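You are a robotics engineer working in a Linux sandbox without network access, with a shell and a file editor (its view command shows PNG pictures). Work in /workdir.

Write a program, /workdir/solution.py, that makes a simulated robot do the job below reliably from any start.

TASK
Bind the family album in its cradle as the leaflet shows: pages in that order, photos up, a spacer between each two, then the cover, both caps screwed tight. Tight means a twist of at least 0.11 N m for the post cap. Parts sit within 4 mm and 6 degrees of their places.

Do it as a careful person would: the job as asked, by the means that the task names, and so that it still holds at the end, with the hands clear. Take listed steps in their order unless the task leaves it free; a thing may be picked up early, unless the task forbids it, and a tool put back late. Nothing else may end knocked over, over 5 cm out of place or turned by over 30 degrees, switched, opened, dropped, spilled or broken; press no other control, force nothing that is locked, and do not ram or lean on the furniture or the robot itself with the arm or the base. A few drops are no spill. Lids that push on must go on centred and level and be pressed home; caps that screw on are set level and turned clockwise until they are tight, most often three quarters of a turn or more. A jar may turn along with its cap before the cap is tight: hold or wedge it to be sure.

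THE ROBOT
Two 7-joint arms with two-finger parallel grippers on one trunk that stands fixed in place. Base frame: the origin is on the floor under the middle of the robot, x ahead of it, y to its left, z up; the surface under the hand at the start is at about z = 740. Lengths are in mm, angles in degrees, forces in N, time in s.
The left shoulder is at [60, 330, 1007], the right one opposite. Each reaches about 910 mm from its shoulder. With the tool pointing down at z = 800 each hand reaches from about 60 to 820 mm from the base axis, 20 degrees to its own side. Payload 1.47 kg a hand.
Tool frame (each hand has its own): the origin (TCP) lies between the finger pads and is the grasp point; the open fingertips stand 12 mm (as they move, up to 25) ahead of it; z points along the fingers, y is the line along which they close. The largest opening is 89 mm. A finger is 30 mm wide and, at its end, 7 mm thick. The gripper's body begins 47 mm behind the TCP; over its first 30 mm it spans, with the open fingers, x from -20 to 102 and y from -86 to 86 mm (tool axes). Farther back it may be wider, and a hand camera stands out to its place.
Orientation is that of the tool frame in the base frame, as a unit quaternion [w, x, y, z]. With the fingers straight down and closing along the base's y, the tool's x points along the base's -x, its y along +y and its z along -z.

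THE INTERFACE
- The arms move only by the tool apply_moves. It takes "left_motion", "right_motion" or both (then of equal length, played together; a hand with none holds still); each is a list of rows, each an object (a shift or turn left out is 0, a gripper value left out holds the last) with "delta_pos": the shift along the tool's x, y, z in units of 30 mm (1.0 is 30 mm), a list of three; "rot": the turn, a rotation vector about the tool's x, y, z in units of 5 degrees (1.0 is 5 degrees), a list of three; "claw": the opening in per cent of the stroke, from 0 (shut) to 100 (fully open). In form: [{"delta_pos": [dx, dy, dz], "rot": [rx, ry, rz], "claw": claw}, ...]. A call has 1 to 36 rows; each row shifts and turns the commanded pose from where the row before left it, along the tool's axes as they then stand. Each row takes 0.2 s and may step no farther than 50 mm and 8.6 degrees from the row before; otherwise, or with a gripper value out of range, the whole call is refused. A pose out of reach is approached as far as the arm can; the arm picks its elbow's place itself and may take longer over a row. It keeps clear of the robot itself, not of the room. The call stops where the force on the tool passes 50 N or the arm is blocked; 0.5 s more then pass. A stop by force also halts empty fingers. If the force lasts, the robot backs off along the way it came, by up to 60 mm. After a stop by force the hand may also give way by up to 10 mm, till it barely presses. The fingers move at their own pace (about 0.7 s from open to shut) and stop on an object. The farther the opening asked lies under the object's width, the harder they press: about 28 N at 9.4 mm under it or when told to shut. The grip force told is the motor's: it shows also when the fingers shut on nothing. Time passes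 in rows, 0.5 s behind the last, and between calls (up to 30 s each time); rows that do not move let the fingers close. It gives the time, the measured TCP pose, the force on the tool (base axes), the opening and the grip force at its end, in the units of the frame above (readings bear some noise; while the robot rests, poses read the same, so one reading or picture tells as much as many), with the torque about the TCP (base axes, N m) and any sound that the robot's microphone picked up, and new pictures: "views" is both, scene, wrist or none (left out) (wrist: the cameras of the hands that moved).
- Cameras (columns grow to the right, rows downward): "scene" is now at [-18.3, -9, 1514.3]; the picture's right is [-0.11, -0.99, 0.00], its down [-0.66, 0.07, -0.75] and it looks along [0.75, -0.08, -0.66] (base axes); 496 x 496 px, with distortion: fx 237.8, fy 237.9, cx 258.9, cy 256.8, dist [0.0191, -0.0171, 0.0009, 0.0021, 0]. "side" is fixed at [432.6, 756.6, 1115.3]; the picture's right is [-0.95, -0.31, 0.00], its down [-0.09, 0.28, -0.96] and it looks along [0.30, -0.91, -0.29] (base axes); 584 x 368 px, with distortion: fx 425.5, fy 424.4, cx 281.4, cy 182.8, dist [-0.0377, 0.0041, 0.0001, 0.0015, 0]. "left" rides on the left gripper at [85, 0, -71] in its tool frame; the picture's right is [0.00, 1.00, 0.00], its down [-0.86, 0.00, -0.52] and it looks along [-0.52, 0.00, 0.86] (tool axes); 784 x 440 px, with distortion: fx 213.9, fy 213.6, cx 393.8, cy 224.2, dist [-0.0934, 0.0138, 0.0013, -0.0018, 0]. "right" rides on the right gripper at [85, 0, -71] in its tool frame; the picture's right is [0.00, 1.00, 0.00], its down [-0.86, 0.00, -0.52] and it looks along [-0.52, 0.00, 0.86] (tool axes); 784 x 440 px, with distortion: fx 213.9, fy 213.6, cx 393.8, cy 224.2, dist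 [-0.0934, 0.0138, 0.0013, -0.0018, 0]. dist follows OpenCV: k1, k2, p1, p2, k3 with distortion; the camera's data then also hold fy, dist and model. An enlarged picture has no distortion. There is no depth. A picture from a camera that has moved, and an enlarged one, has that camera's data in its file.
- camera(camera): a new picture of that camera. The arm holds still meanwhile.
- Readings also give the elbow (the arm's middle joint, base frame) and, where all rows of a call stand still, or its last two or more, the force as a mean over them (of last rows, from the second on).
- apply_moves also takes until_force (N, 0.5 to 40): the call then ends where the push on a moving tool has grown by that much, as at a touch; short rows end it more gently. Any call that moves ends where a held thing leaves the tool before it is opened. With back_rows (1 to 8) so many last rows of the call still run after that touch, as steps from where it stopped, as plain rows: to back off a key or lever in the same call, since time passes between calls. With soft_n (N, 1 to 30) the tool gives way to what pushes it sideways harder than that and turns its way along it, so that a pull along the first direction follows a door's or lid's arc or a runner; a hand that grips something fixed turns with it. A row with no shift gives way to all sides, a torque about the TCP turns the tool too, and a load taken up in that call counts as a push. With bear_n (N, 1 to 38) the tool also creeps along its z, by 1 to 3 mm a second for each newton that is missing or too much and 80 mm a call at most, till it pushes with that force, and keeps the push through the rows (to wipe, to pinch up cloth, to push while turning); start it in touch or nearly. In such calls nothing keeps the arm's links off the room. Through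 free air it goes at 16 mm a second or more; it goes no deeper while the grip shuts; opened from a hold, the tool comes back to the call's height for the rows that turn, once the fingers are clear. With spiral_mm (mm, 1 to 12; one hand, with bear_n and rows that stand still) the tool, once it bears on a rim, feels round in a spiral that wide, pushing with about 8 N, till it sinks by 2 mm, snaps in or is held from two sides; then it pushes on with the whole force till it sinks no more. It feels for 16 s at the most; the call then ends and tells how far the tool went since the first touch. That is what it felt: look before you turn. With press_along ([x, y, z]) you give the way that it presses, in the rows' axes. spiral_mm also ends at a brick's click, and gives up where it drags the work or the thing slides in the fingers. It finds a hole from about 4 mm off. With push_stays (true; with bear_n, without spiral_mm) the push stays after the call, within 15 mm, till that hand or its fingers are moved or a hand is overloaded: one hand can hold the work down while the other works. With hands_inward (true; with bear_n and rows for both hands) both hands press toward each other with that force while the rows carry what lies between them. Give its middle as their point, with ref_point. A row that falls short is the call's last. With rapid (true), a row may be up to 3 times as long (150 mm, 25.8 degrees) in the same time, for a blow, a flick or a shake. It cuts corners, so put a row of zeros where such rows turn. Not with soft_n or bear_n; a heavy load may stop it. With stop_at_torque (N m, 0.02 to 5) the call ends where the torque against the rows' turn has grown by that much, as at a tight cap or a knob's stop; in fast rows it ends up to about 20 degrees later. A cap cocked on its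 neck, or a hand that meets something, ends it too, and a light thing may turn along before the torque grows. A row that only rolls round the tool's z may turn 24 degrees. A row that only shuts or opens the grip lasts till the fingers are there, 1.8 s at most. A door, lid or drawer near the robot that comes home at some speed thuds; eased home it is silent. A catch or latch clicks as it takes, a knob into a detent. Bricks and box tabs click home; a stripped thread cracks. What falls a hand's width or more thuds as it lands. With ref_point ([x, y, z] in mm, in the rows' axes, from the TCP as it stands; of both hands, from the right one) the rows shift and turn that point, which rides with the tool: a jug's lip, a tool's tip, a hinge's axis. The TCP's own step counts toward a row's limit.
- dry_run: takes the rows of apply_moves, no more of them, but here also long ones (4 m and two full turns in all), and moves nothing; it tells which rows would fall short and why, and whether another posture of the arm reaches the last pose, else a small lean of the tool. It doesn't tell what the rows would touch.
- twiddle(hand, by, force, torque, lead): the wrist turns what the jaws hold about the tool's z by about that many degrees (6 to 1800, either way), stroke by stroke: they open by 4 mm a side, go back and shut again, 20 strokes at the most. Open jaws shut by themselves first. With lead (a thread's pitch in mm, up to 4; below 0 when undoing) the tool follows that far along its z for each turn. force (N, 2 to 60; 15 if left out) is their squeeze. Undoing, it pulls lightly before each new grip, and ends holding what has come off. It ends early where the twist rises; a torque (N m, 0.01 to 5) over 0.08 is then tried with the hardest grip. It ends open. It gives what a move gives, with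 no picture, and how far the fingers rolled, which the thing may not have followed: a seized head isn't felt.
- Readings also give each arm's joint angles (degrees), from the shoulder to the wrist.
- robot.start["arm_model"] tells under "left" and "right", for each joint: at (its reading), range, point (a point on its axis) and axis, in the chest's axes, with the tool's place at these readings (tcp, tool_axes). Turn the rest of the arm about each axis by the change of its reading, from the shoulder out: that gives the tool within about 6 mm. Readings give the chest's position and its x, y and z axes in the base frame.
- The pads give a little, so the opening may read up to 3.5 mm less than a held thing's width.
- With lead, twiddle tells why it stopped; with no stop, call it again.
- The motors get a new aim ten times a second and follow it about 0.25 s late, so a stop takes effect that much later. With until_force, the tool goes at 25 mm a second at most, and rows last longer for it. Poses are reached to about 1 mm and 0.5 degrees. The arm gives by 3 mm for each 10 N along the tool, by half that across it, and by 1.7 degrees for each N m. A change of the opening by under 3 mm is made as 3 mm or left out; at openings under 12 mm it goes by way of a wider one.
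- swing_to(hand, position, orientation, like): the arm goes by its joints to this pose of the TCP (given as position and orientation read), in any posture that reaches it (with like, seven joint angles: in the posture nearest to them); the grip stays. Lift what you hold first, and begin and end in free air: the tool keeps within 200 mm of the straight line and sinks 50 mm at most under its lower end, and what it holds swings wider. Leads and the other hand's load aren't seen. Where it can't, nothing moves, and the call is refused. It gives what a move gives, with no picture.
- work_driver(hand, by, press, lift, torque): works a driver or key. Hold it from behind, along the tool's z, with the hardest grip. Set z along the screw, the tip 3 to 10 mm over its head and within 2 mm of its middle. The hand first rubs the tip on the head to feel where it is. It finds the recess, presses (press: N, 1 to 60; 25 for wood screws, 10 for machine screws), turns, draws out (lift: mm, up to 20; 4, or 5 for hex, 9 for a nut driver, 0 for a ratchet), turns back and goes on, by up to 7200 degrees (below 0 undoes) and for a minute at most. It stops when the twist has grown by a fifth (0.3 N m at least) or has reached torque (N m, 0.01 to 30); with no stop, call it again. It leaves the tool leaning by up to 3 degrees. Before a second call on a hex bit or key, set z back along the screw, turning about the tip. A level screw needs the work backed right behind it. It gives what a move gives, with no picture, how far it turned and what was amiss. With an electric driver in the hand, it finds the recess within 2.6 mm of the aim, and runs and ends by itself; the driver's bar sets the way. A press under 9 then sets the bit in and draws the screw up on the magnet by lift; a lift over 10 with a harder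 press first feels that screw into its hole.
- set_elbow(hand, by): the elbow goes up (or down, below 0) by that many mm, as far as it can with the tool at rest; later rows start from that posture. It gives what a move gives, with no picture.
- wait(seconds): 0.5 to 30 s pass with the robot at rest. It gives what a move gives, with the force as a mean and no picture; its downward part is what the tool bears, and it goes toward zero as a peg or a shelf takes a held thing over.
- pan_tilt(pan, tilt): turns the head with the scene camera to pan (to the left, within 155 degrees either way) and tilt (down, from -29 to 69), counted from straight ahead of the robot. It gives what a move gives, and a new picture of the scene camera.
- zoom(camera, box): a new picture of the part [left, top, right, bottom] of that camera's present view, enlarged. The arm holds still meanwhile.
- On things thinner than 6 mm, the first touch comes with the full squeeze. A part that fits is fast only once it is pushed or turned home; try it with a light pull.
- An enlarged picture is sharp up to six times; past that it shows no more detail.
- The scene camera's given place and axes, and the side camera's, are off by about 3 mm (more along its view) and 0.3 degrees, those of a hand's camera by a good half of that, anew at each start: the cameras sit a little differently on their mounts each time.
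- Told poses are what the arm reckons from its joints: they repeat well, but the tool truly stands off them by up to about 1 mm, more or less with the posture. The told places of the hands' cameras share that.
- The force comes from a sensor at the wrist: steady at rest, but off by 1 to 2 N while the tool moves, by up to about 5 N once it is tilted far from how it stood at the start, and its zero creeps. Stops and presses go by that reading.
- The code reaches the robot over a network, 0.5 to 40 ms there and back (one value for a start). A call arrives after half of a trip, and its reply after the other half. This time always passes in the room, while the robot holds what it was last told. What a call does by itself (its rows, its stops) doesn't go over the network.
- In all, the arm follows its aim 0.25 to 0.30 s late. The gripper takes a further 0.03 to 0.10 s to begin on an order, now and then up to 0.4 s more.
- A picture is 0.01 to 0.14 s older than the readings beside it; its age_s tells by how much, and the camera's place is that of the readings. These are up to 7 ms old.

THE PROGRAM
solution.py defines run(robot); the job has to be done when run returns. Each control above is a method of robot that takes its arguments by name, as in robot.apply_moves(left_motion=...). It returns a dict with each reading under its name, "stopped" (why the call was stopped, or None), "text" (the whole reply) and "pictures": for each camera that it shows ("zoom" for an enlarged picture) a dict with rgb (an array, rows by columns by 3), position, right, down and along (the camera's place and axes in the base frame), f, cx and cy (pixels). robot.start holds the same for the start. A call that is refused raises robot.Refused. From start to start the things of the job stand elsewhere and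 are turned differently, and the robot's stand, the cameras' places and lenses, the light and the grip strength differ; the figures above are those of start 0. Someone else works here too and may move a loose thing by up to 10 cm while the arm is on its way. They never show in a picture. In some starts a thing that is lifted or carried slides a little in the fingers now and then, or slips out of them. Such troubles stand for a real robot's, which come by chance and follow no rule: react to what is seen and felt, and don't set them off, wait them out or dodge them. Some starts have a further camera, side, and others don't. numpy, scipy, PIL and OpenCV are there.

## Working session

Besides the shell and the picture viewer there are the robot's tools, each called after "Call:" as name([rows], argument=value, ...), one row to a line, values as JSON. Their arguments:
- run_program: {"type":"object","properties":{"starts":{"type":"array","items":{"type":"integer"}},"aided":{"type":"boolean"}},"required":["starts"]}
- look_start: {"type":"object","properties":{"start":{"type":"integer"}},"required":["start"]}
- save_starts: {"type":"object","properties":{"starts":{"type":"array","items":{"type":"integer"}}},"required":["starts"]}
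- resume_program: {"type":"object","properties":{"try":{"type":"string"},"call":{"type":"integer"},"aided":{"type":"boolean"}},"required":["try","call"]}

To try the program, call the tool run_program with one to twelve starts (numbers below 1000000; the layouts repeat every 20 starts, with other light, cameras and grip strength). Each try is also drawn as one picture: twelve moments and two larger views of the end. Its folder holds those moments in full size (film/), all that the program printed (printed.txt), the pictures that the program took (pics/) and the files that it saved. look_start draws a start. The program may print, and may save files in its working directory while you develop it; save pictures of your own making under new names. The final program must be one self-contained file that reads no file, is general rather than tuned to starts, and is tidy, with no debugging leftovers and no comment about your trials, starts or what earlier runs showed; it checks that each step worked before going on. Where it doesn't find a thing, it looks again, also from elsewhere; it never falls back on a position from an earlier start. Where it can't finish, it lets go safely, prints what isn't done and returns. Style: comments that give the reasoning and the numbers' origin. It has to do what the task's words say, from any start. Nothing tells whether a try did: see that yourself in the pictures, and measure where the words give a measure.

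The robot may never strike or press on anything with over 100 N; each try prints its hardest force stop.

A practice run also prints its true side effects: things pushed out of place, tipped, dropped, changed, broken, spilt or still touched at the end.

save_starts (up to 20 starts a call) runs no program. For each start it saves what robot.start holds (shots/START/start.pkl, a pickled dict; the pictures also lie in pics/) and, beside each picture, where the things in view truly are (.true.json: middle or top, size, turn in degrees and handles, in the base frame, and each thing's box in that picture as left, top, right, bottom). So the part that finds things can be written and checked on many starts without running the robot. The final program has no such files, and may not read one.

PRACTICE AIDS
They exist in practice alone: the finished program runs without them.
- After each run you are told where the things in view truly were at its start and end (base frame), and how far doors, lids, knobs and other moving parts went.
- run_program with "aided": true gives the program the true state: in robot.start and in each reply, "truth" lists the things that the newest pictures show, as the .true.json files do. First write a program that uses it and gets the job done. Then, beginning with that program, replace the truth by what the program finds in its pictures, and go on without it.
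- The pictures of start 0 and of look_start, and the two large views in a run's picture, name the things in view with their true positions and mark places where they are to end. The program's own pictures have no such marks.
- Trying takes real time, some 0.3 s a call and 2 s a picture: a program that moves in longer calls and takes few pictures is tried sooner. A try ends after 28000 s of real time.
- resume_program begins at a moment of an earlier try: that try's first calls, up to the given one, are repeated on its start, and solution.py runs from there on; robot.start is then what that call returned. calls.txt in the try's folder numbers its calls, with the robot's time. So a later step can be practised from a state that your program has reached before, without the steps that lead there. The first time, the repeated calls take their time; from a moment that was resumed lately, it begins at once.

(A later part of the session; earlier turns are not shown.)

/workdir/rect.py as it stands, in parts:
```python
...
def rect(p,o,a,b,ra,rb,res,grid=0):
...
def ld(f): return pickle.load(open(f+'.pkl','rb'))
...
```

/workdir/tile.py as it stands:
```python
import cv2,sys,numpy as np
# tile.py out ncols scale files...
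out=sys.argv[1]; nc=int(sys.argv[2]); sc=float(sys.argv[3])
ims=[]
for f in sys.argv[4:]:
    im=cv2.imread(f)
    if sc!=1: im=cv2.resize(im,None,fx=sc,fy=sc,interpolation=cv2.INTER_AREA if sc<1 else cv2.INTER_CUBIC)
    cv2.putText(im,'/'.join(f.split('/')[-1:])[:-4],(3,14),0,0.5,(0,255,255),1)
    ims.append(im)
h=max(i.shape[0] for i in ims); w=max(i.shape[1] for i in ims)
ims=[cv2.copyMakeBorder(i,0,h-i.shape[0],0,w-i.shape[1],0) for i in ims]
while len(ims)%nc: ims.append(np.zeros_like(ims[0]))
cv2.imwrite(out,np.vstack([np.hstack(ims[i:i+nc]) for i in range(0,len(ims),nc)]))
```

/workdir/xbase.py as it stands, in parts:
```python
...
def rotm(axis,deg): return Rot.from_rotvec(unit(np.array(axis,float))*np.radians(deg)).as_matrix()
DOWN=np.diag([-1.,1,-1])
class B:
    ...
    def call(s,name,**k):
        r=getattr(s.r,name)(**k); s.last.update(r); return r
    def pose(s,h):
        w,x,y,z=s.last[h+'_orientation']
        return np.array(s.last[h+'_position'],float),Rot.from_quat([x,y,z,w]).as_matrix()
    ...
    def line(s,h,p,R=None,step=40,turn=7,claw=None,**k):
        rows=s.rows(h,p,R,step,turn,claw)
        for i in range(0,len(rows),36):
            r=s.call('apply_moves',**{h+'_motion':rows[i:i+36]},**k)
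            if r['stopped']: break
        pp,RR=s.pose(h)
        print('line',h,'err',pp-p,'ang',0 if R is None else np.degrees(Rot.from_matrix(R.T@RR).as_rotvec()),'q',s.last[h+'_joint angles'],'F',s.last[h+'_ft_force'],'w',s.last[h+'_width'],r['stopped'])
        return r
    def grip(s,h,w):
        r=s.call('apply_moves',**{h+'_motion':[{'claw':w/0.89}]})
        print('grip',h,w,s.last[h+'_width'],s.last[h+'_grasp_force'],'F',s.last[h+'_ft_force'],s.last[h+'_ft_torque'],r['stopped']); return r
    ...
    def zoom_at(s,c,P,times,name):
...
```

View /workdir/v/a.png

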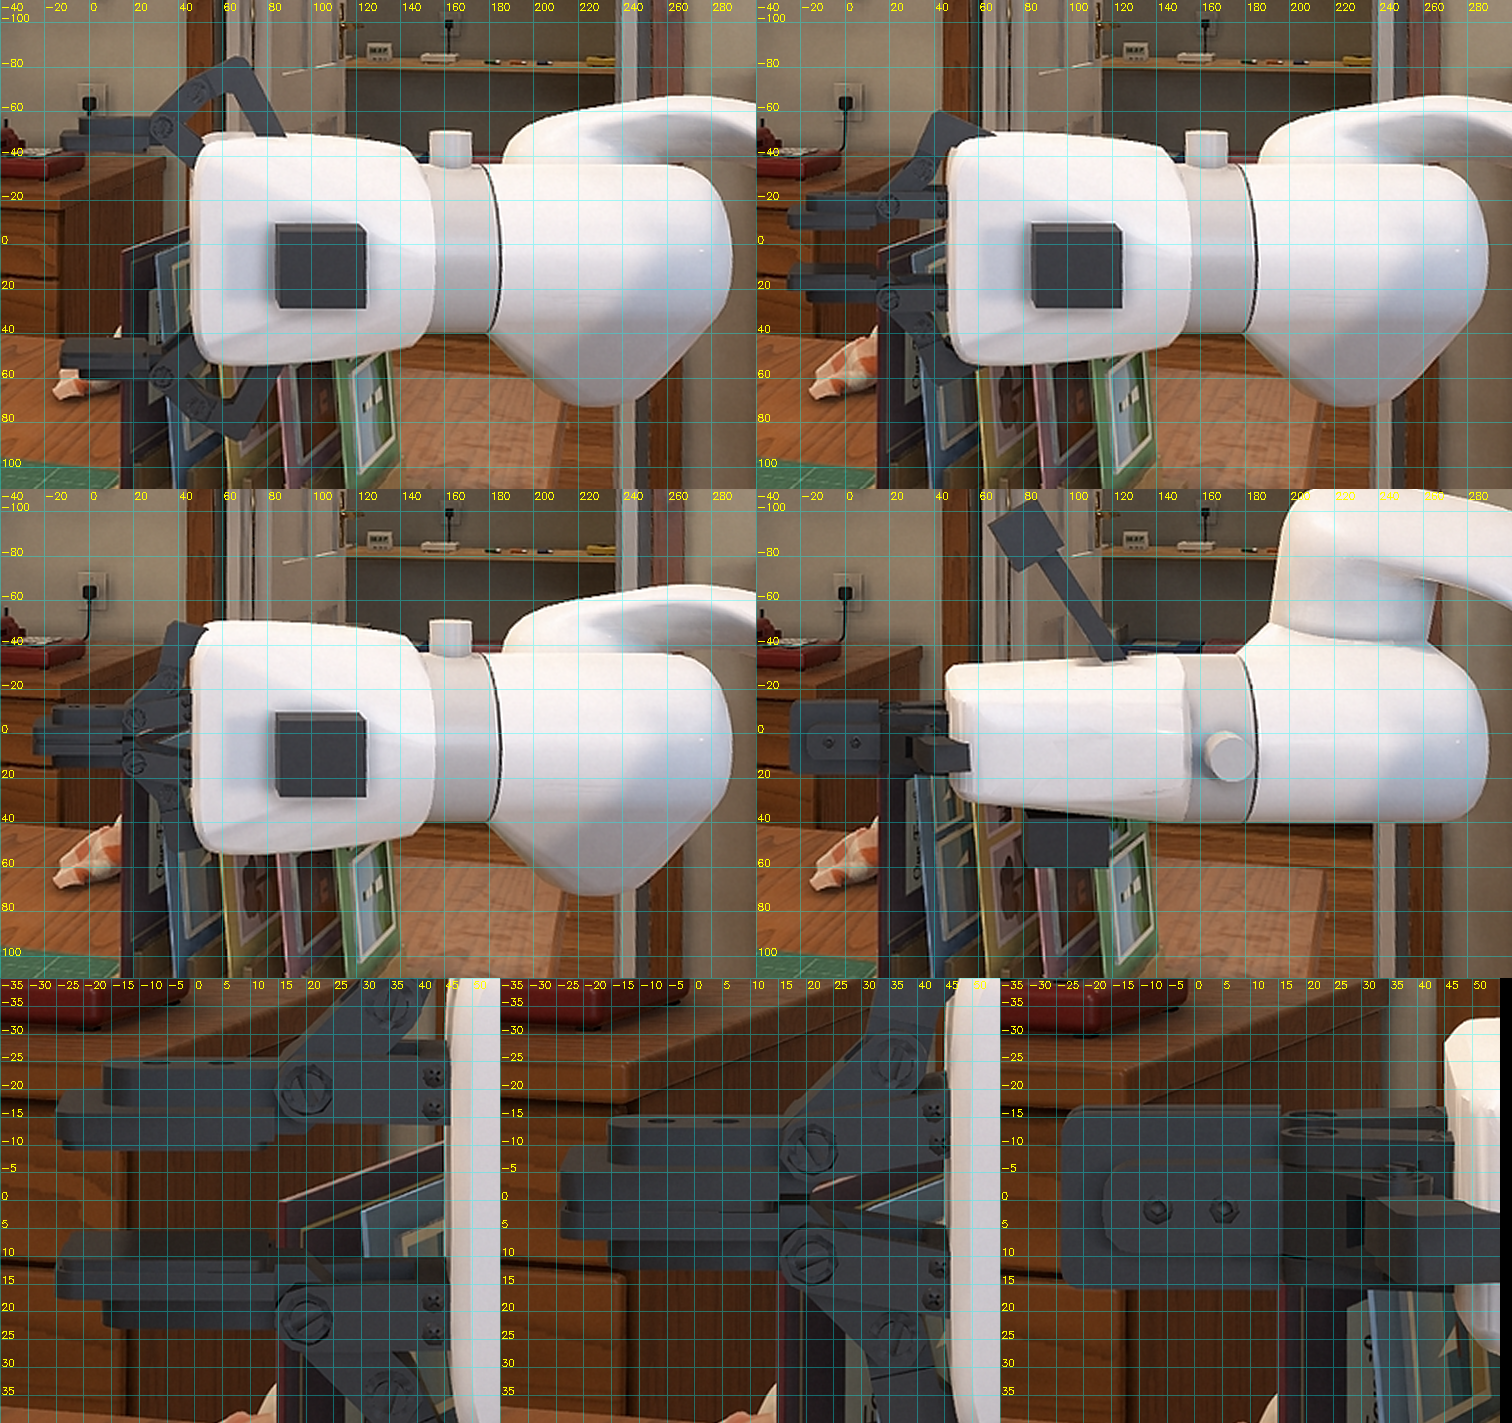

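```bash
cd /workdir; cat > e3.py <<'E'
def run(robot):
    b=B(robot)
    # start 2: back at 510,20 ; caps at 432,245 / 432,315
    Rs=rotm([0,0,1],90)@DOWN
    b.line('left',[510,98+85,900],Rs)
    b.zoom_at('left',[510,98,800],2.5,'posts_top')
    b.line('left',[510,98+70,850],Rs)
    b.zoom_at('left',[510,98,800],1.8,'posts_low')
    # side view of the posts
    Rt=rotm([1,0,0],-35)@Rs
    b.line('left',[510,98+70,850],Rt)
    b.zoom_at('left',[470,98,802],6,'post_side')
    b.zoom_at('left',[510,98,802],3,'posts_side')
    b.line('left',[432,245,850],Rs,claw=36)
    b.zoom_at('left',[432,245,756],5,'cap_above')
    b.line('left',[432,245,756-8+24],Rs,step=15)
    b.grip('left',0)
    b.line('left',[432,245,780],Rs,step=15)
    b.line('left',[432,245,860],Rs,step=25)
    b.line('left',[470,98,860],Rs)
    b.zoom_at('left',[470,98,830],4,'cap_hover')
    b.zoom_at('side',[470,98,820],6,'cap_hover_side')
    r=b.line('left',[470,98,830],Rs,step=3,until_force=3)
    print(r['text'])
    b.zoom_at('side',[470,98,820],6,'cap_on_side')
    r=b.call('apply_moves',left_motion=[{}]*4,bear_n=5,spiral_mm=3); print(r['text'])
    b.zoom_at('side',[470,98,820],6,'cap_on_side2')
    for i in range(3):
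        r=b.call('twiddle',hand='left',by=360,force=20,torque=0.15,lead=0.8); print(r['text'])
        b.zoom_at('side',[470,98,820],6,'cap_tw%d'%i)
E
cat xbase.py e3.py > solution.py
```

```text
(no output)
```

Call:
run_program(starts=[2], aided=true)

```text
start 2: the program ran to its end; ended at 111 s after 27 calls; force stops 0; side effects: none; picture: runs/005_start2/film.png
truly, at the start (base frame, mm): album page middle [430.0, -271.0, 840.0], turned -9.0 degrees; spacer strip middle [522.0, 335.0, 756.0], turned -90.0 degrees; album page middle [513.0, -285.0, 840.0], turned -9.0 degrees; spacer strip middle [522.0, 280.0, 756.0], turned -90.0 degrees; album page middle [389.0, -264.0, 840.0], turned -9.0 degrees; spacer strip middle [522.0, 225.0, 756.0], turned -90.0 degrees; album page middle [473.0, -278.0, 840.0], turned -9.0 degrees; album cover middle [548.0, -291.0, 840.0], turned 170.0 degrees; post cap middle [432.0, 315.0, 750.0], turned 90.0 degrees; post cap middle [432.0, 245.0, 750.0], turned 90.0 degrees; album back middle [510.0, 20.0, 800.0], turned -90.0 degrees; binding cradle middle [510.0, 20.0, 765.0], turned -90.0 degrees; page rack middle [466.0, -277.0, 758.0], turned -99.0 degrees; binding tray middle [500.0, 280.0, 747.0], turned -90.0 degrees; album leaflet middle [790.0, 53.0, 873.0], turned -106.0 degrees
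truly, at the end (base frame, mm): album page middle [430.0, -271.0, 840.0], turned -9.0 degrees; spacer strip middle [522.0, 335.0, 756.0], turned -90.0 degrees; album page middle [513.0, -285.0, 840.0], turned -9.0 degrees; spacer strip middle [522.0, 280.0, 756.0], turned -90.0 degrees; album page middle [389.0, -264.0, 840.0], turned -9.0 degrees; spacer strip middle [522.0, 225.0, 756.0], turned -90.0 degrees; album page middle [473.0, -278.0, 840.0], turned -9.0 degrees; album cover middle [548.0, -291.0, 840.0], turned 170.0 degrees; post cap middle [432.0, 315.0, 750.0], turned 90.0 degrees; post cap middle [471.0, 94.0, 814.0], turned 92.0 degrees; album back middle [510.0, 15.0, 800.0], turned -91.0 degrees; binding cradle middle [511.0, 20.0, 765.0], turned -90.0 degrees; binding tray middle [500.0, 280.0, 747.0], turned -90.0 degrees; album leaflet middle [790.0, 53.0, 873.0], turned -106.0 degrees; page rack middle [466.0, -277.0, 758.0], turned -99.0 degrees
t_position: [472.2, 95.6, 836.1]
left_orientation: [0.006, 0.709, -0.705, 0.002]
left_ft_force: [0.1, -0.1, -0.1]
left_mean force: [-0.34, 0.0, 0.07]
left_ft_torque: [0.0, 0.01, 0.01]
left_width: 31.2
left_grasp_force: 0.2
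left_joint angles: [13.3, 12.0, 16.4, 126.1, -4.0, 42.4, -57.5]
left_elbow: [164.0, 290.1, 1283.1]
right_position: [364.4, -285.2, 1100.1]
right_orientation: [0.001, 0.0, 1.0, 0.001]
right_ft_force: [0.1, -0.3, 0.1]
right_mean force: [-0.12, -0.21, 0.04]
right_ft_torque: [0.05, 0.02, 0.01]
right_width: 88.9
right_grasp_force: 0.1
right_joint angles: [73.6, -49.2, -38.6, 122.7, -28.5, 98.3, -138.5]
right_elbow: [36.1, -526.2, 1228.9]
chest position: [-0.1, -0.1, 1007.1]
chest axes: [[1.0, 0.0, 0.0], [0.0, 1.0, 0.0], [0.0, 0.0, 1.0]]
head pan, tilt: [-2.9, 52.9]
fingers rolled: 360.0
strokes: 4
time: 84.2
left_position: [470.7, 95.6, 835.3]
left_orientation: [-0.007, -0.707, 0.708, 0.001]
left_ft_force: [0.2, 0.1, 0.0]
left_mean force: [0.16, 0.14, 0.01]
left_ft_torque: [-0.03, 0.04, 0.0]
left_width: 31.2
left_grasp_force: 0.0
left_joint angles: [11.5, 12.2, 18.3, 126.0, -4.5, 42.8, -57.4]
left_elbow: [165.1, 292.0, 1282.8]
right_position: [364.4, -285.2, 1100.1]
right_orientation: [0.001, 0.0, 1.0, 0.001]
right_ft_force: [-0.5, -0.3, 0.1]
right_mean force: [-0.26, -0.28, 0.11]
right_ft_torque: [0.04, -0.06, 0.01]
right_width: 88.9
right_grasp_force: 0.1
right_joint angles: [73.6, -49.2, -38.6, 122.7, -28.5, 98.2, -138.5]
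right_elbow: [36.1, -526.2, 1228.9]
chest position: [-0.1, -0.1, 1007.1]
chest axes: [[1.0, 0.0, 0.0], [0.0, 1.0, 0.0], [0.0, 0.0, 1.0]]
head pan, tilt: [-2.9, 52.9]
fingers rolled: 360.0
strokes: 4
time: 111.4
left_position: [471.5, 93.9, 834.7]
left_orientation: [-0.009, -0.707, 0.707, 0.004]
left_ft_force: [0.2, 0.0, -0.2]
left_mean force: [0.2, 0.05, -0.16]
left_ft_torque: [-0.01, 0.05, 0.01]
left_width: 31.2
left_grasp_force: 0.1
left_joint angles: [10.4, 12.9, 19.5, 125.2, -4.9, 43.5, -56.9]
left_elbow: [168.8, 292.0, 1282.1]
right_position: [364.4, -285.2, 1100.1]
right_orientation: [0.001, 0.0, 1.0, 0.001]
right_ft_force: [-0.7, 0.0, 0.2]
right_mean force: [-0.4, -0.12, 0.38]
right_ft_torque: [0.0, -0.09, 0.0]
right_width: 88.9
right_grasp_force: 0.1
right_joint angles: [73.6, -49.2, -38.6, 122.7, -28.5, 98.2, -138.5]
right_elbow: [36.1, -526.2, 1228.9]
chest position: [-0.1, -0.1, 1007.1]
chest axes: [[1.0, 0.0, 0.0], [0.0, 1.0, 0.0], [0.0, 0.0, 1.0]]
head pan, tilt: [-2.9, 52.9]
fingers rolled: 360.0
strokes: 4
```

```bash
cd /workdir; R=runs/005_start2; grep -v -E '^(right_|chest|head|left_elbow|left_joint)' $R/printed.txt | cut -c1-220 | head -60; python3 tile.py v/a.png 2 1 $R/posts_top.png $R/posts_low.png $R/post_side.png $R/posts_side.png $R/cap_above.png $R/cap_hover.png;  python3 tile.py v/b.png 3 0.9 $R/cap_hover_side.png $R/cap_on_side.png $R/cap_on_side2.png $R/cap_tw?.png
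```

```text
line left err [0.1 0.1 1.2] ang [-0.08 -0.08 -0.08] q [20.0, 5.2, -1.9, 122.1, 0.1, 52.9, -71.9] F [0.0, -0.2, 0.4] w 88.9 None
line left err [ 0.6 -0.6 -0.2] ang [-0.24 -0.24 -0.  ] q [20.8, 11.0, -0.9, 124.1, 0.1, 45.2, -70.2] F [0.3, -0.1, 0.2] w 88.9 None
line left err [-0.8  0.5 -0.3] ang [0.26 0.23 0.25] q [4.3, 10.7, 3.4, 129.2, 50.1, 47.0, -120.1] F [0.1, 0.1, 0.2] w 88.9 None
line left err [0.5 0.1 0.6] ang [ 0.08 -0.08 -0.16] q [8.3, -6.1, 4.6, 144.9, 0.7, 41.0, -77.5] F [0.1, 0.1, -0.2] w 35.5 None
line left err [-0.9 -0.2 -0.8] ang [-0.08  0.08 -0.16] q [8.2, 6.6, 4.5, 147.5, -1.2, 26.0, -76.1] F [-0.4, 0.2, -0.4] w 35.5 None
grip left 0 19.9 25.6 F [-0.4, 0.0, -0.1] [-0.01, -0.04, 0.0] None
line left err [-0.2  0.1  0.2] ang [-0.16  0.   -0.16] q [8.1, 5.0, 4.7, 147.3, -0.8, 27.8, -76.4] F [-0.1, -0.2, -0.8] w 19.9 None
line left err [0.6 0.  0.6] ang [ 0.    0.   -0.16] q [8.1, -7.1, 4.7, 144.0, 0.9, 43.2, -77.8] F [0.1, 0.2, -0.4] w 19.9 None
line left err [-0.6  0.6 -0.3] ang [ 0.32  0.16 -0.16] q [16.4, 8.3, 13.3, 126.1, -2.6, 45.4, -58.6] F [-0.1, 0.3, -0.4] w 19.9 None
line left err [-0.9  0.5  6.8] ang [0.08 0.08 0.49] q [16.5, 11.0, 13.1, 127.1, -3.6, 42.1, -58.4] F [0.2, 0.1, 0.2] w 19.9 stopped in row 10 (left hand): the force on the tool changed by as much as was asked; the comman
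time: 17.4
left_position: [469.1, 98.5, 836.8]
left_orientation: [0.0, -0.704, 0.71, -0.001]
left_ft_force: [0.2, 0.1, 0.2]
left_ft_torque: [-0.03, 0.02, 0.0]
left_width: 19.9
left_grasp_force: 26.3
left joints allow a turn about the tool's z of: [120.0, -240.0]
stopped in row 10 (left hand): the force on the tool changed by as much as was asked; the commanded pose now lies on the row's line, as far along as the tool got
time: 28.9
left_position: [470.3, 95.7, 836.3]
left_orientation: [-0.002, -0.707, 0.708, -0.001]
left_ft_force: [-0.6, -0.3, 0.9]
left_mean force: [-0.57, -0.41, 4.26]
left_ft_torque: [-0.02, 0.13, -0.01]
left_width: 19.9
left_grasp_force: 26.2
left joints allow a turn about the tool's z of: [120.0, -240.0]
the left tool went since the first touch: [1.3, -2.8, -0.6]
stopped in row 4 (left hand): it sank and bears again, or is held from two sides; the commanded pose is now the measured one
time: 57.0
left_position: [472.2, 95.6, 836.1]
left_orientation: [0.006, 0.709, -0.705, 0.002]
left_ft_force: [0.1, -0.1, -0.1]
left_mean force: [-0.34, 0.0, 0.07]
left_ft_torque: [0.0, 0.01, 0.01]
left_width: 31.2
left_grasp_force: 0.2
fingers rolled: 360.0
strokes: 4
time: 84.2
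left_position: [470.7, 95.6, 835.3]
left_orientation: [-0.007, -0.707, 0.708, 0.001]
left_ft_force: [0.2, 0.1, 0.0]
left_mean force: [0.16, 0.14, 0.01]
left_ft_torque: [-0.03, 0.04, 0.0]
left_width: 31.2
left_grasp_force: 0.0
fingers rolled: 360.0
strokes: 4
time: 111.4
left_position: [471.5, 93.9, 834.7]
left_orientation: [-0.009, -0.707, 0.707, 0.004]
left_ft_force: [0.2, 0.0, -0.2]
left_mean force: [0.2, 0.05, -0.16]
left_ft_torque: [-0.01, 0.05, 0.01]
left_width: 31.2
left_grasp_force: 0.1
fingers rolled: 360.0
strokes: 4
```

View /workdir/v/a.png

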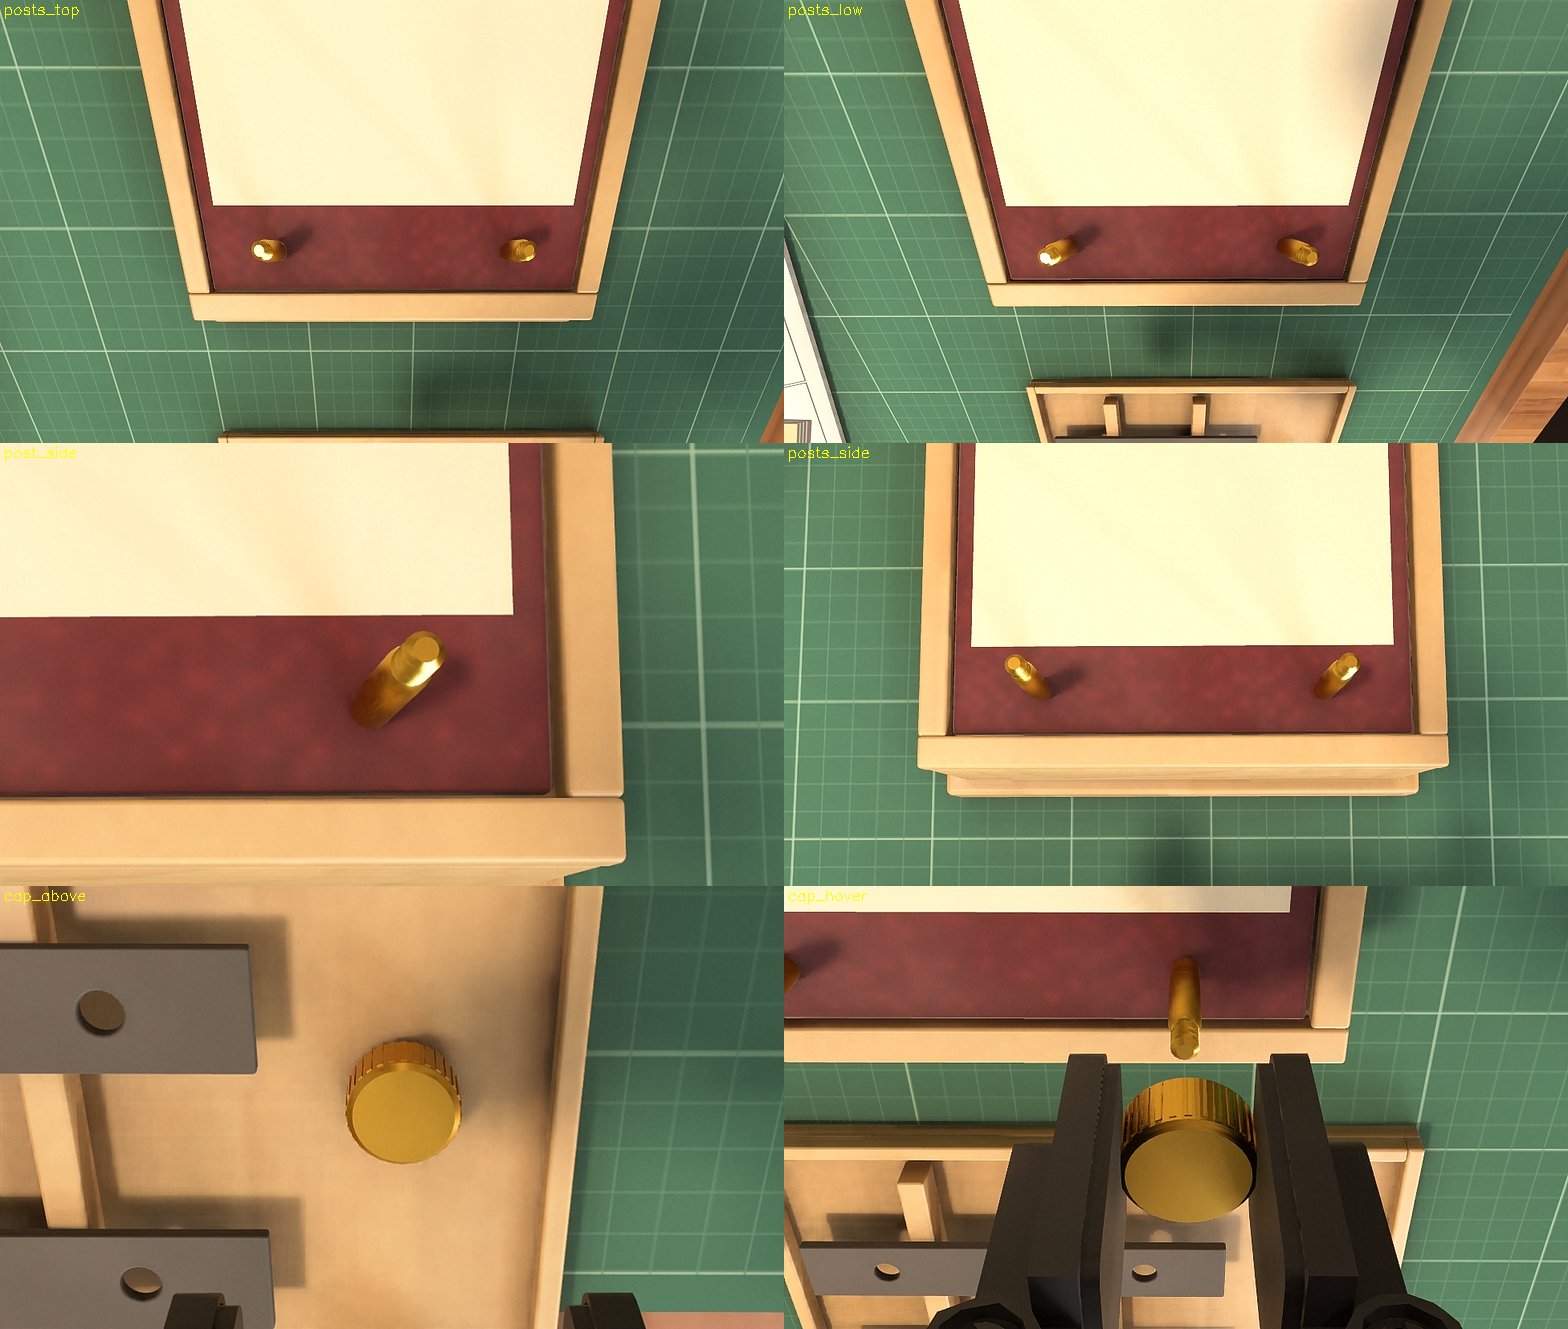

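View /workdir/v/b.png

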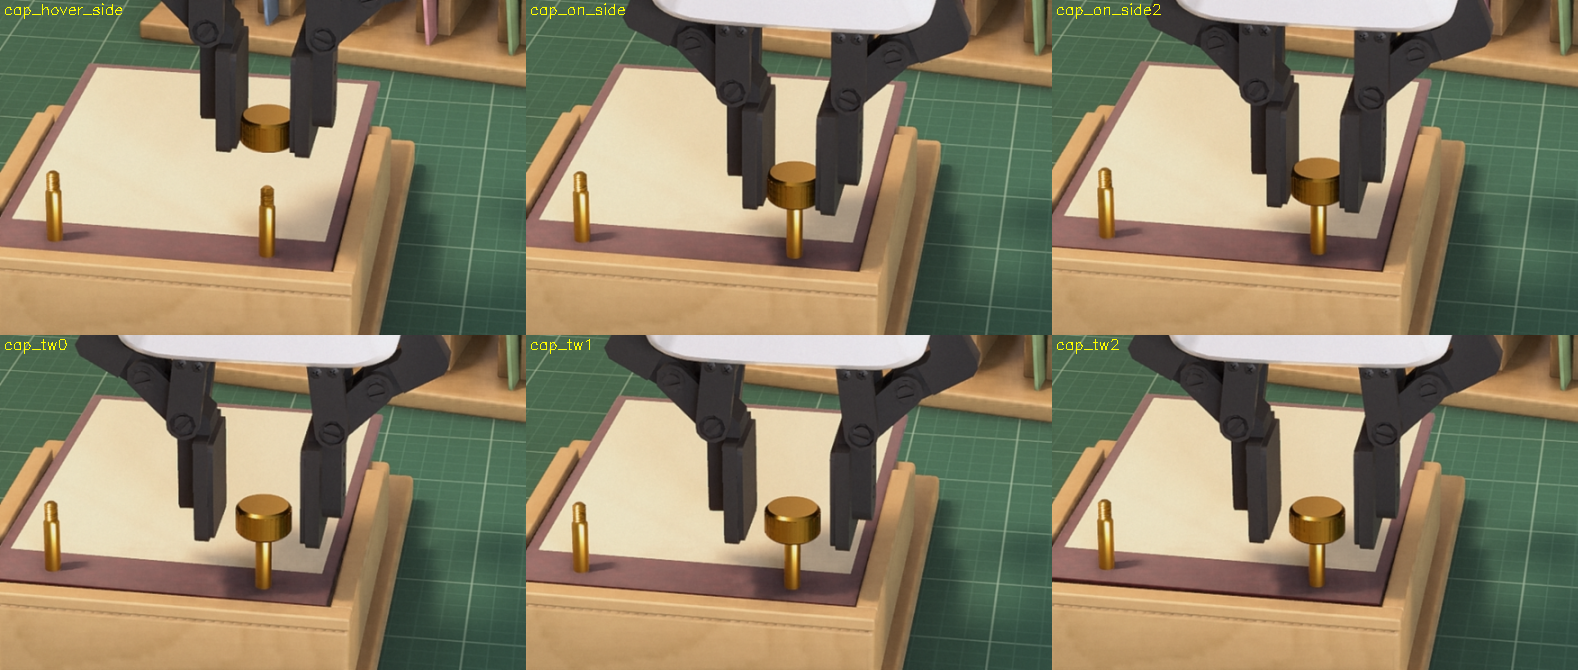

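```bash
cd /workdir; cat > e4.py <<'E'
def run(robot):
    b=B(robot)
    Rs=rotm([0,0,1],90)@DOWN
    b.line('left',[432,245,850],Rs,claw=36)
    b.line('left',[432,245,790],Rs,step=15)
    b.line('left',[432,245,756-8+24],Rs,step=5)
    b.grip('left',0)
    b.line('left',[432,245,860],Rs,step=25)
    b.line('left',[470,98,860],Rs)
    b.line('left',[470,98,848],Rs,step=5)
    b.zoom_at('side',[470,98,820],6,'c00')
    for z in (842,840,838,837,836,835):
        b.line('left',[470,98,z],Rs,step=1)
        print(b.last['left_position'],b.last['left_ft_torque'])
        if b.last['left_ft_force'][2]>2: break
    b.zoom_at('side',[470,98,820],6,'c01')
    b.grip('left',28)
    b.zoom_at('side',[470,98,820],6,'c02')
    p0=b.pose('left')[0]
    for i in range(24):
        b.line('left',[470,98,836],Rs@rotm([0,0,1],-45),turn=20)
        b.grip('left',0)
        r=b.call('apply_moves',left_motion=[{'rot':[0,0,2]}]*9,stop_at_torque=0.16)
        print('STROKE',i,r['stopped'],r['left_position'],r['left_ft_force'],r['left_ft_torque'],r['left_joint angles'][6],r['text'].split('\n')[-1][:80])
        b.grip('left',28)
        if i%4==3 or r['stopped']: b.zoom_at('side',[470,98,820],6,'c%02d'%(i+3))
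        if r['stopped']: break
E
cat xbase.py e4.py > solution.py
```

```text
(no output)
```

Call:
run_program(starts=[2], aided=true)

```text
start 2: the program ran to its end; ended at 115 s after 89 calls; force stops 0; side effects: none; picture: runs/006_start2/film.png
truly, at the start (base frame, mm): album page middle [430.0, -271.0, 840.0], turned -9.0 degrees; spacer strip middle [522.0, 335.0, 756.0], turned -90.0 degrees; album page middle [513.0, -285.0, 840.0], turned -9.0 degrees; spacer strip middle [522.0, 280.0, 756.0], turned -90.0 degrees; album page middle [389.0, -264.0, 840.0], turned -9.0 degrees; spacer strip middle [522.0, 225.0, 756.0], turned -90.0 degrees; album page middle [473.0, -278.0, 840.0], turned -9.0 degrees; album cover middle [548.0, -291.0, 840.0], turned 170.0 degrees; post cap middle [432.0, 315.0, 750.0], turned 90.0 degrees; post cap middle [432.0, 245.0, 750.0], turned 90.0 degrees; album back middle [510.0, 20.0, 800.0], turned -90.0 degrees; binding cradle middle [510.0, 20.0, 765.0], turned -90.0 degrees; page rack middle [466.0, -277.0, 758.0], turned -99.0 degrees; binding tray middle [500.0, 280.0, 747.0], turned -90.0 degrees; album leaflet middle [790.0, 53.0, 873.0], turned -106.0 degrees
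truly, at the end (base frame, mm): album page middle [430.0, -271.0, 840.0], turned -9.0 degrees; spacer strip middle [522.0, 335.0, 756.0], turned -90.0 degrees; album page middle [513.0, -285.0, 840.0], turned -9.0 degrees; spacer strip middle [522.0, 280.0, 756.0], turned -90.0 degrees; album page middle [389.0, -264.0, 840.0], turned -9.0 degrees; spacer strip middle [522.0, 225.0, 756.0], turned -90.0 degrees; album page middle [473.0, -278.0, 840.0], turned -9.0 degrees; album cover middle [548.0, -291.0, 840.0], turned 170.0 degrees; post cap middle [432.0, 315.0, 750.0], turned 90.0 degrees; post cap middle [470.0, 98.0, 813.0], turned 90.0 degrees; album back middle [511.0, 20.0, 800.0], turned -90.0 degrees; binding cradle middle [510.0, 20.0, 765.0], turned -90.0 degrees; binding tray middle [500.0, 280.0, 747.0], turned -90.0 degrees; album leaflet middle [790.0, 53.0, 873.0], turned -106.0 degrees; page rack middle [466.0, -277.0, 758.0], turned -99.0 degrees
 [0.0, 0.04, 0.01] -102.4 head pan, tilt: [-2.9, 52.9]
grip left 28 27.7 0.1 F [0.2, -0.1, -0.1] [0.0, 0.04, 0.0] None
line left err [ 0. -1.  0.] ang [-0.02  0.26 -0.44] q [22.7, 11.1, 6.9, 126.8, -1.9, 42.0, -13.7] F [0.5, 0.1, 0.0] w 27.7 None
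grip left 0 19.1 25.7 F [0.2, -0.2, 0.3] [-0.03, 0.01, 0.01] None
STROKE 11 None [469.8, 97.7, 835.7] [-0.1, 0.0, 0.0] [-0.01, 0.03, 0.02] -103.1 head pan, tilt: [-2.9, 52.9]
grip left 28 27.7 0.0 F [0.1, 0.1, 0.0] [-0.02, 0.03, 0.01] None
line left err [ 0.3 -0.3  0.5] ang [ 0.26  0.02 -0.23] q [25.8, 11.0, 3.8, 126.7, -1.4, 42.2, -14.2] F [0.1, 0.0, -0.2] w 27.7 None
grip left 0 19.1 25.7 F [0.0, 0.0, 0.0] [0.01, 0.02, 0.02] None
STROKE 12 None [470.4, 97.8, 836.2] [0.3, -0.3, -0.2] [-0.02, 0.04, 0.03] -102.3 head pan, tilt: [-2.9, 52.9]
grip left 28 27.7 0.1 F [0.2, 0.1, -0.2] [-0.02, 0.05, 0.01] None
line left err [-0.8 -0.4  0.6] ang [ 0.12 -0.3  -0.33] q [24.3, 11.1, 5.4, 126.6, -1.8, 42.7, -13.8] F [0.0, 0.1, -0.2] w 27.7 None
grip left 0 19.1 26.0 F [0.0, 0.2, 0.2] [-0.01, 0.0, 0.03] None
STROKE 13 None [469.8, 98.1, 836.7] [-0.1, 0.6, 0.0] [-0.06, -0.04, 0.02] -102.0 head pan, tilt: [-2.9, 52.9]
grip left 28 27.7 0.1 F [0.1, 0.3, 0.0] [-0.04, 0.03, 0.01] None
line left err [0.1 0.5 0.2] ang [-0.15 -0.06  0.03] q [22.8, 11.2, 6.7, 126.6, -1.6, 42.5, -14.4] F [0.3, 0.0, -0.2] w 27.7 None
grip left 0 19.1 25.8 F [0.0, -0.2, -0.4] [0.0, 0.05, 0.02] None
STROKE 14 None [469.6, 97.6, 835.9] [0.1, 0.2, -0.1] [0.01, -0.01, -0.01] -103.0 head pan, tilt: [-2.9, 52.9]
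grip left 28 27.7 0.0 F [-0.1, -0.1, -0.2] [0.0, 0.0, 0.01] None
line left err [-0.2  1.  -0.3] ang [-0.36  0.03 -0.33] q [25.2, 11.1, 4.2, 126.8, -0.6, 42.2, -14.9] F [0.2, -0.1, -0.2] w 27.7 None
grip left 0 19.5 26.4 F [0.0, -0.4, 0.1] [0.0, 0.04, 0.01] None
STROKE 15 None [470.6, 98.7, 835.7] [1.4, 0.1, 0.0] [-0.04, 0.06, 0.12] -102.3 head pan, tilt: [-2.9, 52.9]
grip left 28 27.7 0.1 F [-0.1, 0.3, -0.2] [-0.07, -0.01, 0.01] None
line left err [-0.2 -0.4 -0.1] ang [ 0.04  0.11 -0.33] q [24.0, 11.1, 5.6, 126.9, -1.6, 42.0, -13.9] F [0.1, -0.1, -0.1] w 27.7 None
grip left 0 19.5 26.2 F [0.6, 0.2, 0.2] [-0.01, 0.05, 0.02] None
STROKE 16 stopped in row 3 (left hand): the torque grew by the amount asked; the commanded pose is now the measured one [470.1, 97.7, 835.9] [-1.2, 0.1, 0.3] [-0.01, 0.03, -0.03] -19.3 stopped in row 3 (left hand): the torque grew by the amount asked; the commanded
grip left 28 27.7 0.1 F [0.0, -0.1, -0.3] [0.0, 0.0, 0.01] None
```

```bash
cd /workdir; R=runs/006_start2; head -22 $R/printed.txt | cut -c1-200; grep STROKE $R/printed.txt | cut -c1-90; python3 - <<'E'
from rect import *
import glob
o=[]
for f in sorted(glob.glob('runs/006_start2/c*.pkl')):
    p=ld(f[:-4]); a=np.array(p['right'])
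    im=rect(p,[470,98,800],a,[0,0,-1],(-22,22),(-40,15),0.11,5); cv2.putText(im,f[-7:-4],(150,30),0,0.6,(0,255,255),1); o.append(im)
while len(o)%4: o.append(o[0]*0)
cv2.imwrite('v/a.png',np.vstack([np.hstack(o[i:i+4]) for i in range(0,len(o),4)]))
E
```

```text
line left err [0.1 0.2 0.7] ang [-0.16  0.   -0.  ] q [14.0, -5.9, -1.2, 144.7, -0.2, 41.3, -77.1] F [0.1, -0.1, -0.1] w 35.5 None
line left err [ 0.   0.1 -0.8] ang [ 0.16 -0.   -0.  ] q [13.9, 3.3, -1.0, 147.3, 0.0, 29.2, -77.1] F [-0.2, 0.1, 0.1] w 35.5 None
line left err [0.3 0.2 1. ] ang [ 0.16 -0.   -0.  ] q [13.9, 6.3, -1.0, 147.5, 0.1, 26.0, -77.2] F [0.1, 0.2, 0.7] w 35.5 None
grip left 0 19.9 26.0 F [0.8, -0.2, 2.0] [-0.01, -0.04, 0.01] None
line left err [0.3 0.6 0. ] ang [ 0.  0. -0.] q [13.6, -7.2, -0.8, 144.1, -0.2, 43.1, -77.1] F [-0.2, 0.3, -0.2] w 19.9 None
line left err [-1.  -0.7 -0.5] ang [-0.08 -0.08 -0.  ] q [21.9, 8.6, 7.9, 125.6, -1.7, 46.1, -59.1] F [-0.3, 0.2, -0.4] w 19.9 None
line left err [ 1.  -0.2  0.4] ang [-0.16  0.   -0.  ] q [21.7, 9.9, 7.9, 125.9, -1.9, 44.3, -59.1] F [0.2, 0.1, -0.3] w 19.9 None
line left err [ 0.2 -0.2  0.1] ang [ 0.  0. -0.] q [21.8, 10.5, 7.9, 126.4, -2.1, 43.3, -59.0] F [0.1, 0.3, -0.5] w 19.9 None
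[470.2, 97.8, 842.1] [-0.05, 0.03, 0.0]
line left err [ 0.   0.  -0.2] ang [-0.16  0.   -0.  ] q [21.8, 10.8, 7.9, 126.5, -2.2, 42.9, -58.9] F [0.0, 0.2, -0.4] w 19.9 None
[470.0, 98.0, 839.8] [-0.03, 0.01, 0.01]
line left err [-0.1  0.2  0.9] ang [ 0.32 -0.   -0.  ] q [21.9, 10.7, 7.8, 126.9, -2.4, 42.3, -58.7] F [0.6, 0.4, 2.0] w 19.9 None
[469.9, 98.2, 838.9] [-0.02, 0.14, 0.01]
line left err [0.2 0.2 1.6] ang [ 0.32 -0.   -0.  ] q [21.8, 10.7, 7.8, 126.9, -2.4, 42.2, -58.7] F [1.1, 0.7, 3.8] w 19.9 None
[470.2, 98.2, 838.6] [-0.01, 0.08, 0.0]
grip left 28 28.1 0.0 F [0.2, 0.3, -0.1] [-0.05, 0.04, 0.0] None
line left err [ 0.  -0.3 -2.1] ang [-0.19 -0.17 -0.08] q [25.8, 11.4, 3.7, 126.6, -0.9, 42.2, -14.7] F [-0.2, 0.2, -0.1] w 28.1 None
grip left 0 19.1 25.9 F [0.1, 0.2, 0.1] [-0.03, -0.02, 0.02] None
STROKE 0 None [469.8, 97.7, 833.7] [-0.4, 0.1, -0.2] [0.01, -0.02, -0.02] -102.5 head pan, tilt: [-2.9, 52.9]
grip left 28 27.7 0.0 F [-0.2, -0.1, -0.3] [0.01, -0.02, 0.0] None
line left err [-0.1  0.2 -0.2] ang [-0.36  0.03 -0.08] q [24.0, 11.1, 5.4, 126.7, -1.0, 42.3, -14.8] F [0.0, 0.1, -0.1] w 27.7 None
grip left 0 19.1 25.8 F [0.0, 0.5, -0.3] [-0.06, 0.04, 0.0] None
STROKE 0 None [469.8, 97.7, 833.7] [-0.4, 0.1, -0.2] [0.01, -0.02, -0.02] -102.5 head pan,
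STROKE 1 None [470.0, 98.0, 835.6] [0.2, -0.1, 0.0] [0.01, 0.05, 0.01] -102.3 head pan, ti
STROKE 2 None [469.9, 98.0, 836.3] [0.1, 0.2, -0.1] [-0.05, 0.03, -0.01] -101.7 head pan, 
STROKE 3 None [470.0, 98.3, 836.1] [-0.2, 0.4, 0.1] [-0.01, -0.01, -0.01] -102.1 head pan,
STROKE 4 None [470.1, 97.3, 835.5] [-0.4, 0.4, -0.2] [-0.03, -0.03, 0.0] -102.0 head pan, 
STROKE 5 None [470.0, 98.2, 835.9] [-0.1, 0.4, 0.1] [-0.03, 0.05, 0.01] -103.3 head pan, t
STROKE 6 None [469.6, 98.1, 836.1] [0.3, 0.1, 0.0] [0.03, 0.05, 0.0] -102.4 head pan, tilt
STROKE 7 None [470.4, 97.9, 836.6] [-0.1, 0.2, 0.1] [-0.01, 0.03, 0.01] -102.0 head pan, t
STROKE 8 None [469.7, 98.1, 835.8] [0.6, 0.4, -0.1] [-0.05, 0.05, 0.01] -102.8 head pan, t
STROKE 9 None [470.0, 98.1, 835.4] [0.2, 0.3, 0.0] [-0.03, 0.02, -0.01] -102.2 head pan, t
STROKE 10 None [470.3, 98.5, 836.5] [0.1, -0.1, 0.0] [0.0, 0.04, 0.01] -102.4 head pan, ti
STROKE 11 None [469.8, 97.7, 835.7] [-0.1, 0.0, 0.0] [-0.01, 0.03, 0.02] -103.1 head pan, 
STROKE 12 None [470.4, 97.8, 836.2] [0.3, -0.3, -0.2] [-0.02, 0.04, 0.03] -102.3 head pan,
STROKE 13 None [469.8, 98.1, 836.7] [-0.1, 0.6, 0.0] [-0.06, -0.04, 0.02] -102.0 head pan,
STROKE 14 None [469.6, 97.6, 835.9] [0.1, 0.2, -0.1] [0.01, -0.01, -0.01] -103.0 head pan,
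STROKE 15 None [470.6, 98.7, 835.7] [1.4, 0.1, 0.0] [-0.04, 0.06, 0.12] -102.3 head pan, t
STROKE 16 stopped in row 3 (left hand): the torque grew by the amount asked; the commanded
```

View /workdir/v/a.png

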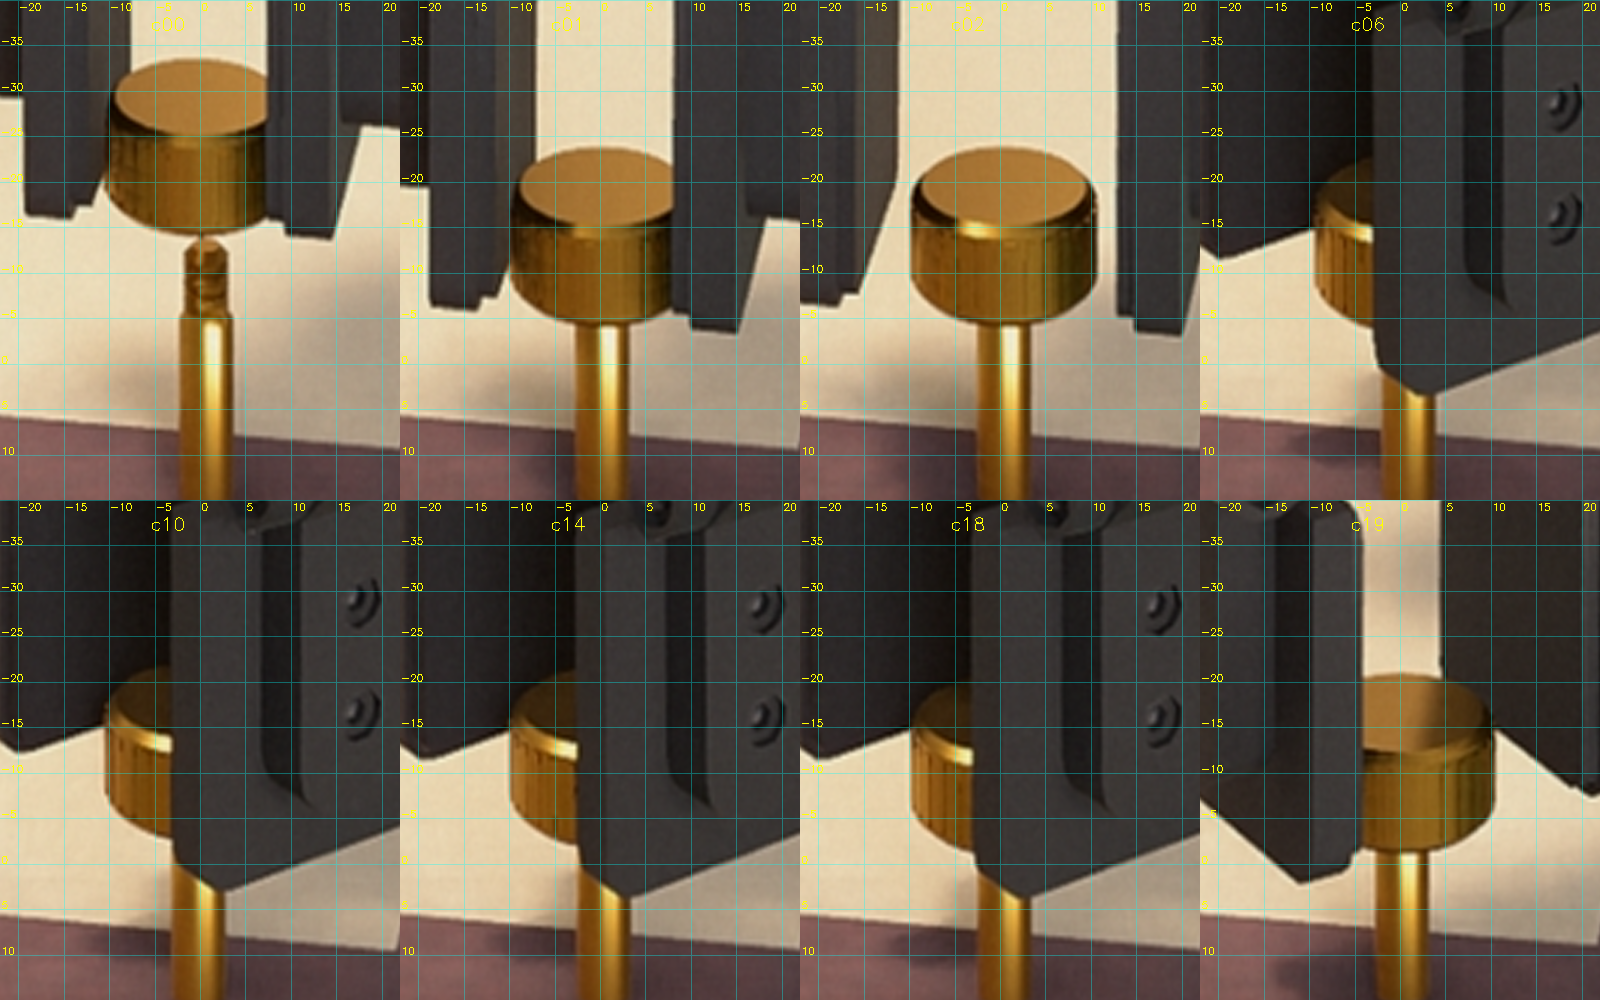

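```bash
cd /workdir; cat > e5.py <<'E'
def run(robot):
    b=B(robot)
    Rs=rotm([0,0,1],90)@DOWN
    b.line('left',[522,280+70,810],Rs)
    seq=[(0,0,0),(0,0,0),(10,0,0),(-10,0,0),(0,10,0),(0,-10,0),(0.3,0,0),(0.3,0,0),(0.3,0,0),(0.3,0,0),(-0.3,0,0),(-0.3,0,0),(-0.3,0,0),(-0.3,0,0),(0,0.5,0),(0,0.5,0),(0,-0.5,0),(0,-0.5,0),(0,0,-10),(0,0,10)]
    c=np.zeros(3)
    for i,d in enumerate(seq):
        r=b.call('apply_moves',left_motion=[{'delta_pos':[x/30 for x in d]}]); c+=Rs@d
        a=np.array(r['left_position'])
        p=b.zoom_at('left',[522,280,758],2.5,'m%02d'%i)
        r=b.call('wait',seconds=1)
        print(i,'cmd',c,'told',a-[522,350,810],'after wait',np.array(r['left_position'])-[522,350,810],r['left_orientation'],p['position'])
E
cat xbase.py e5.py > solution.py
```

```text
(no output)
```

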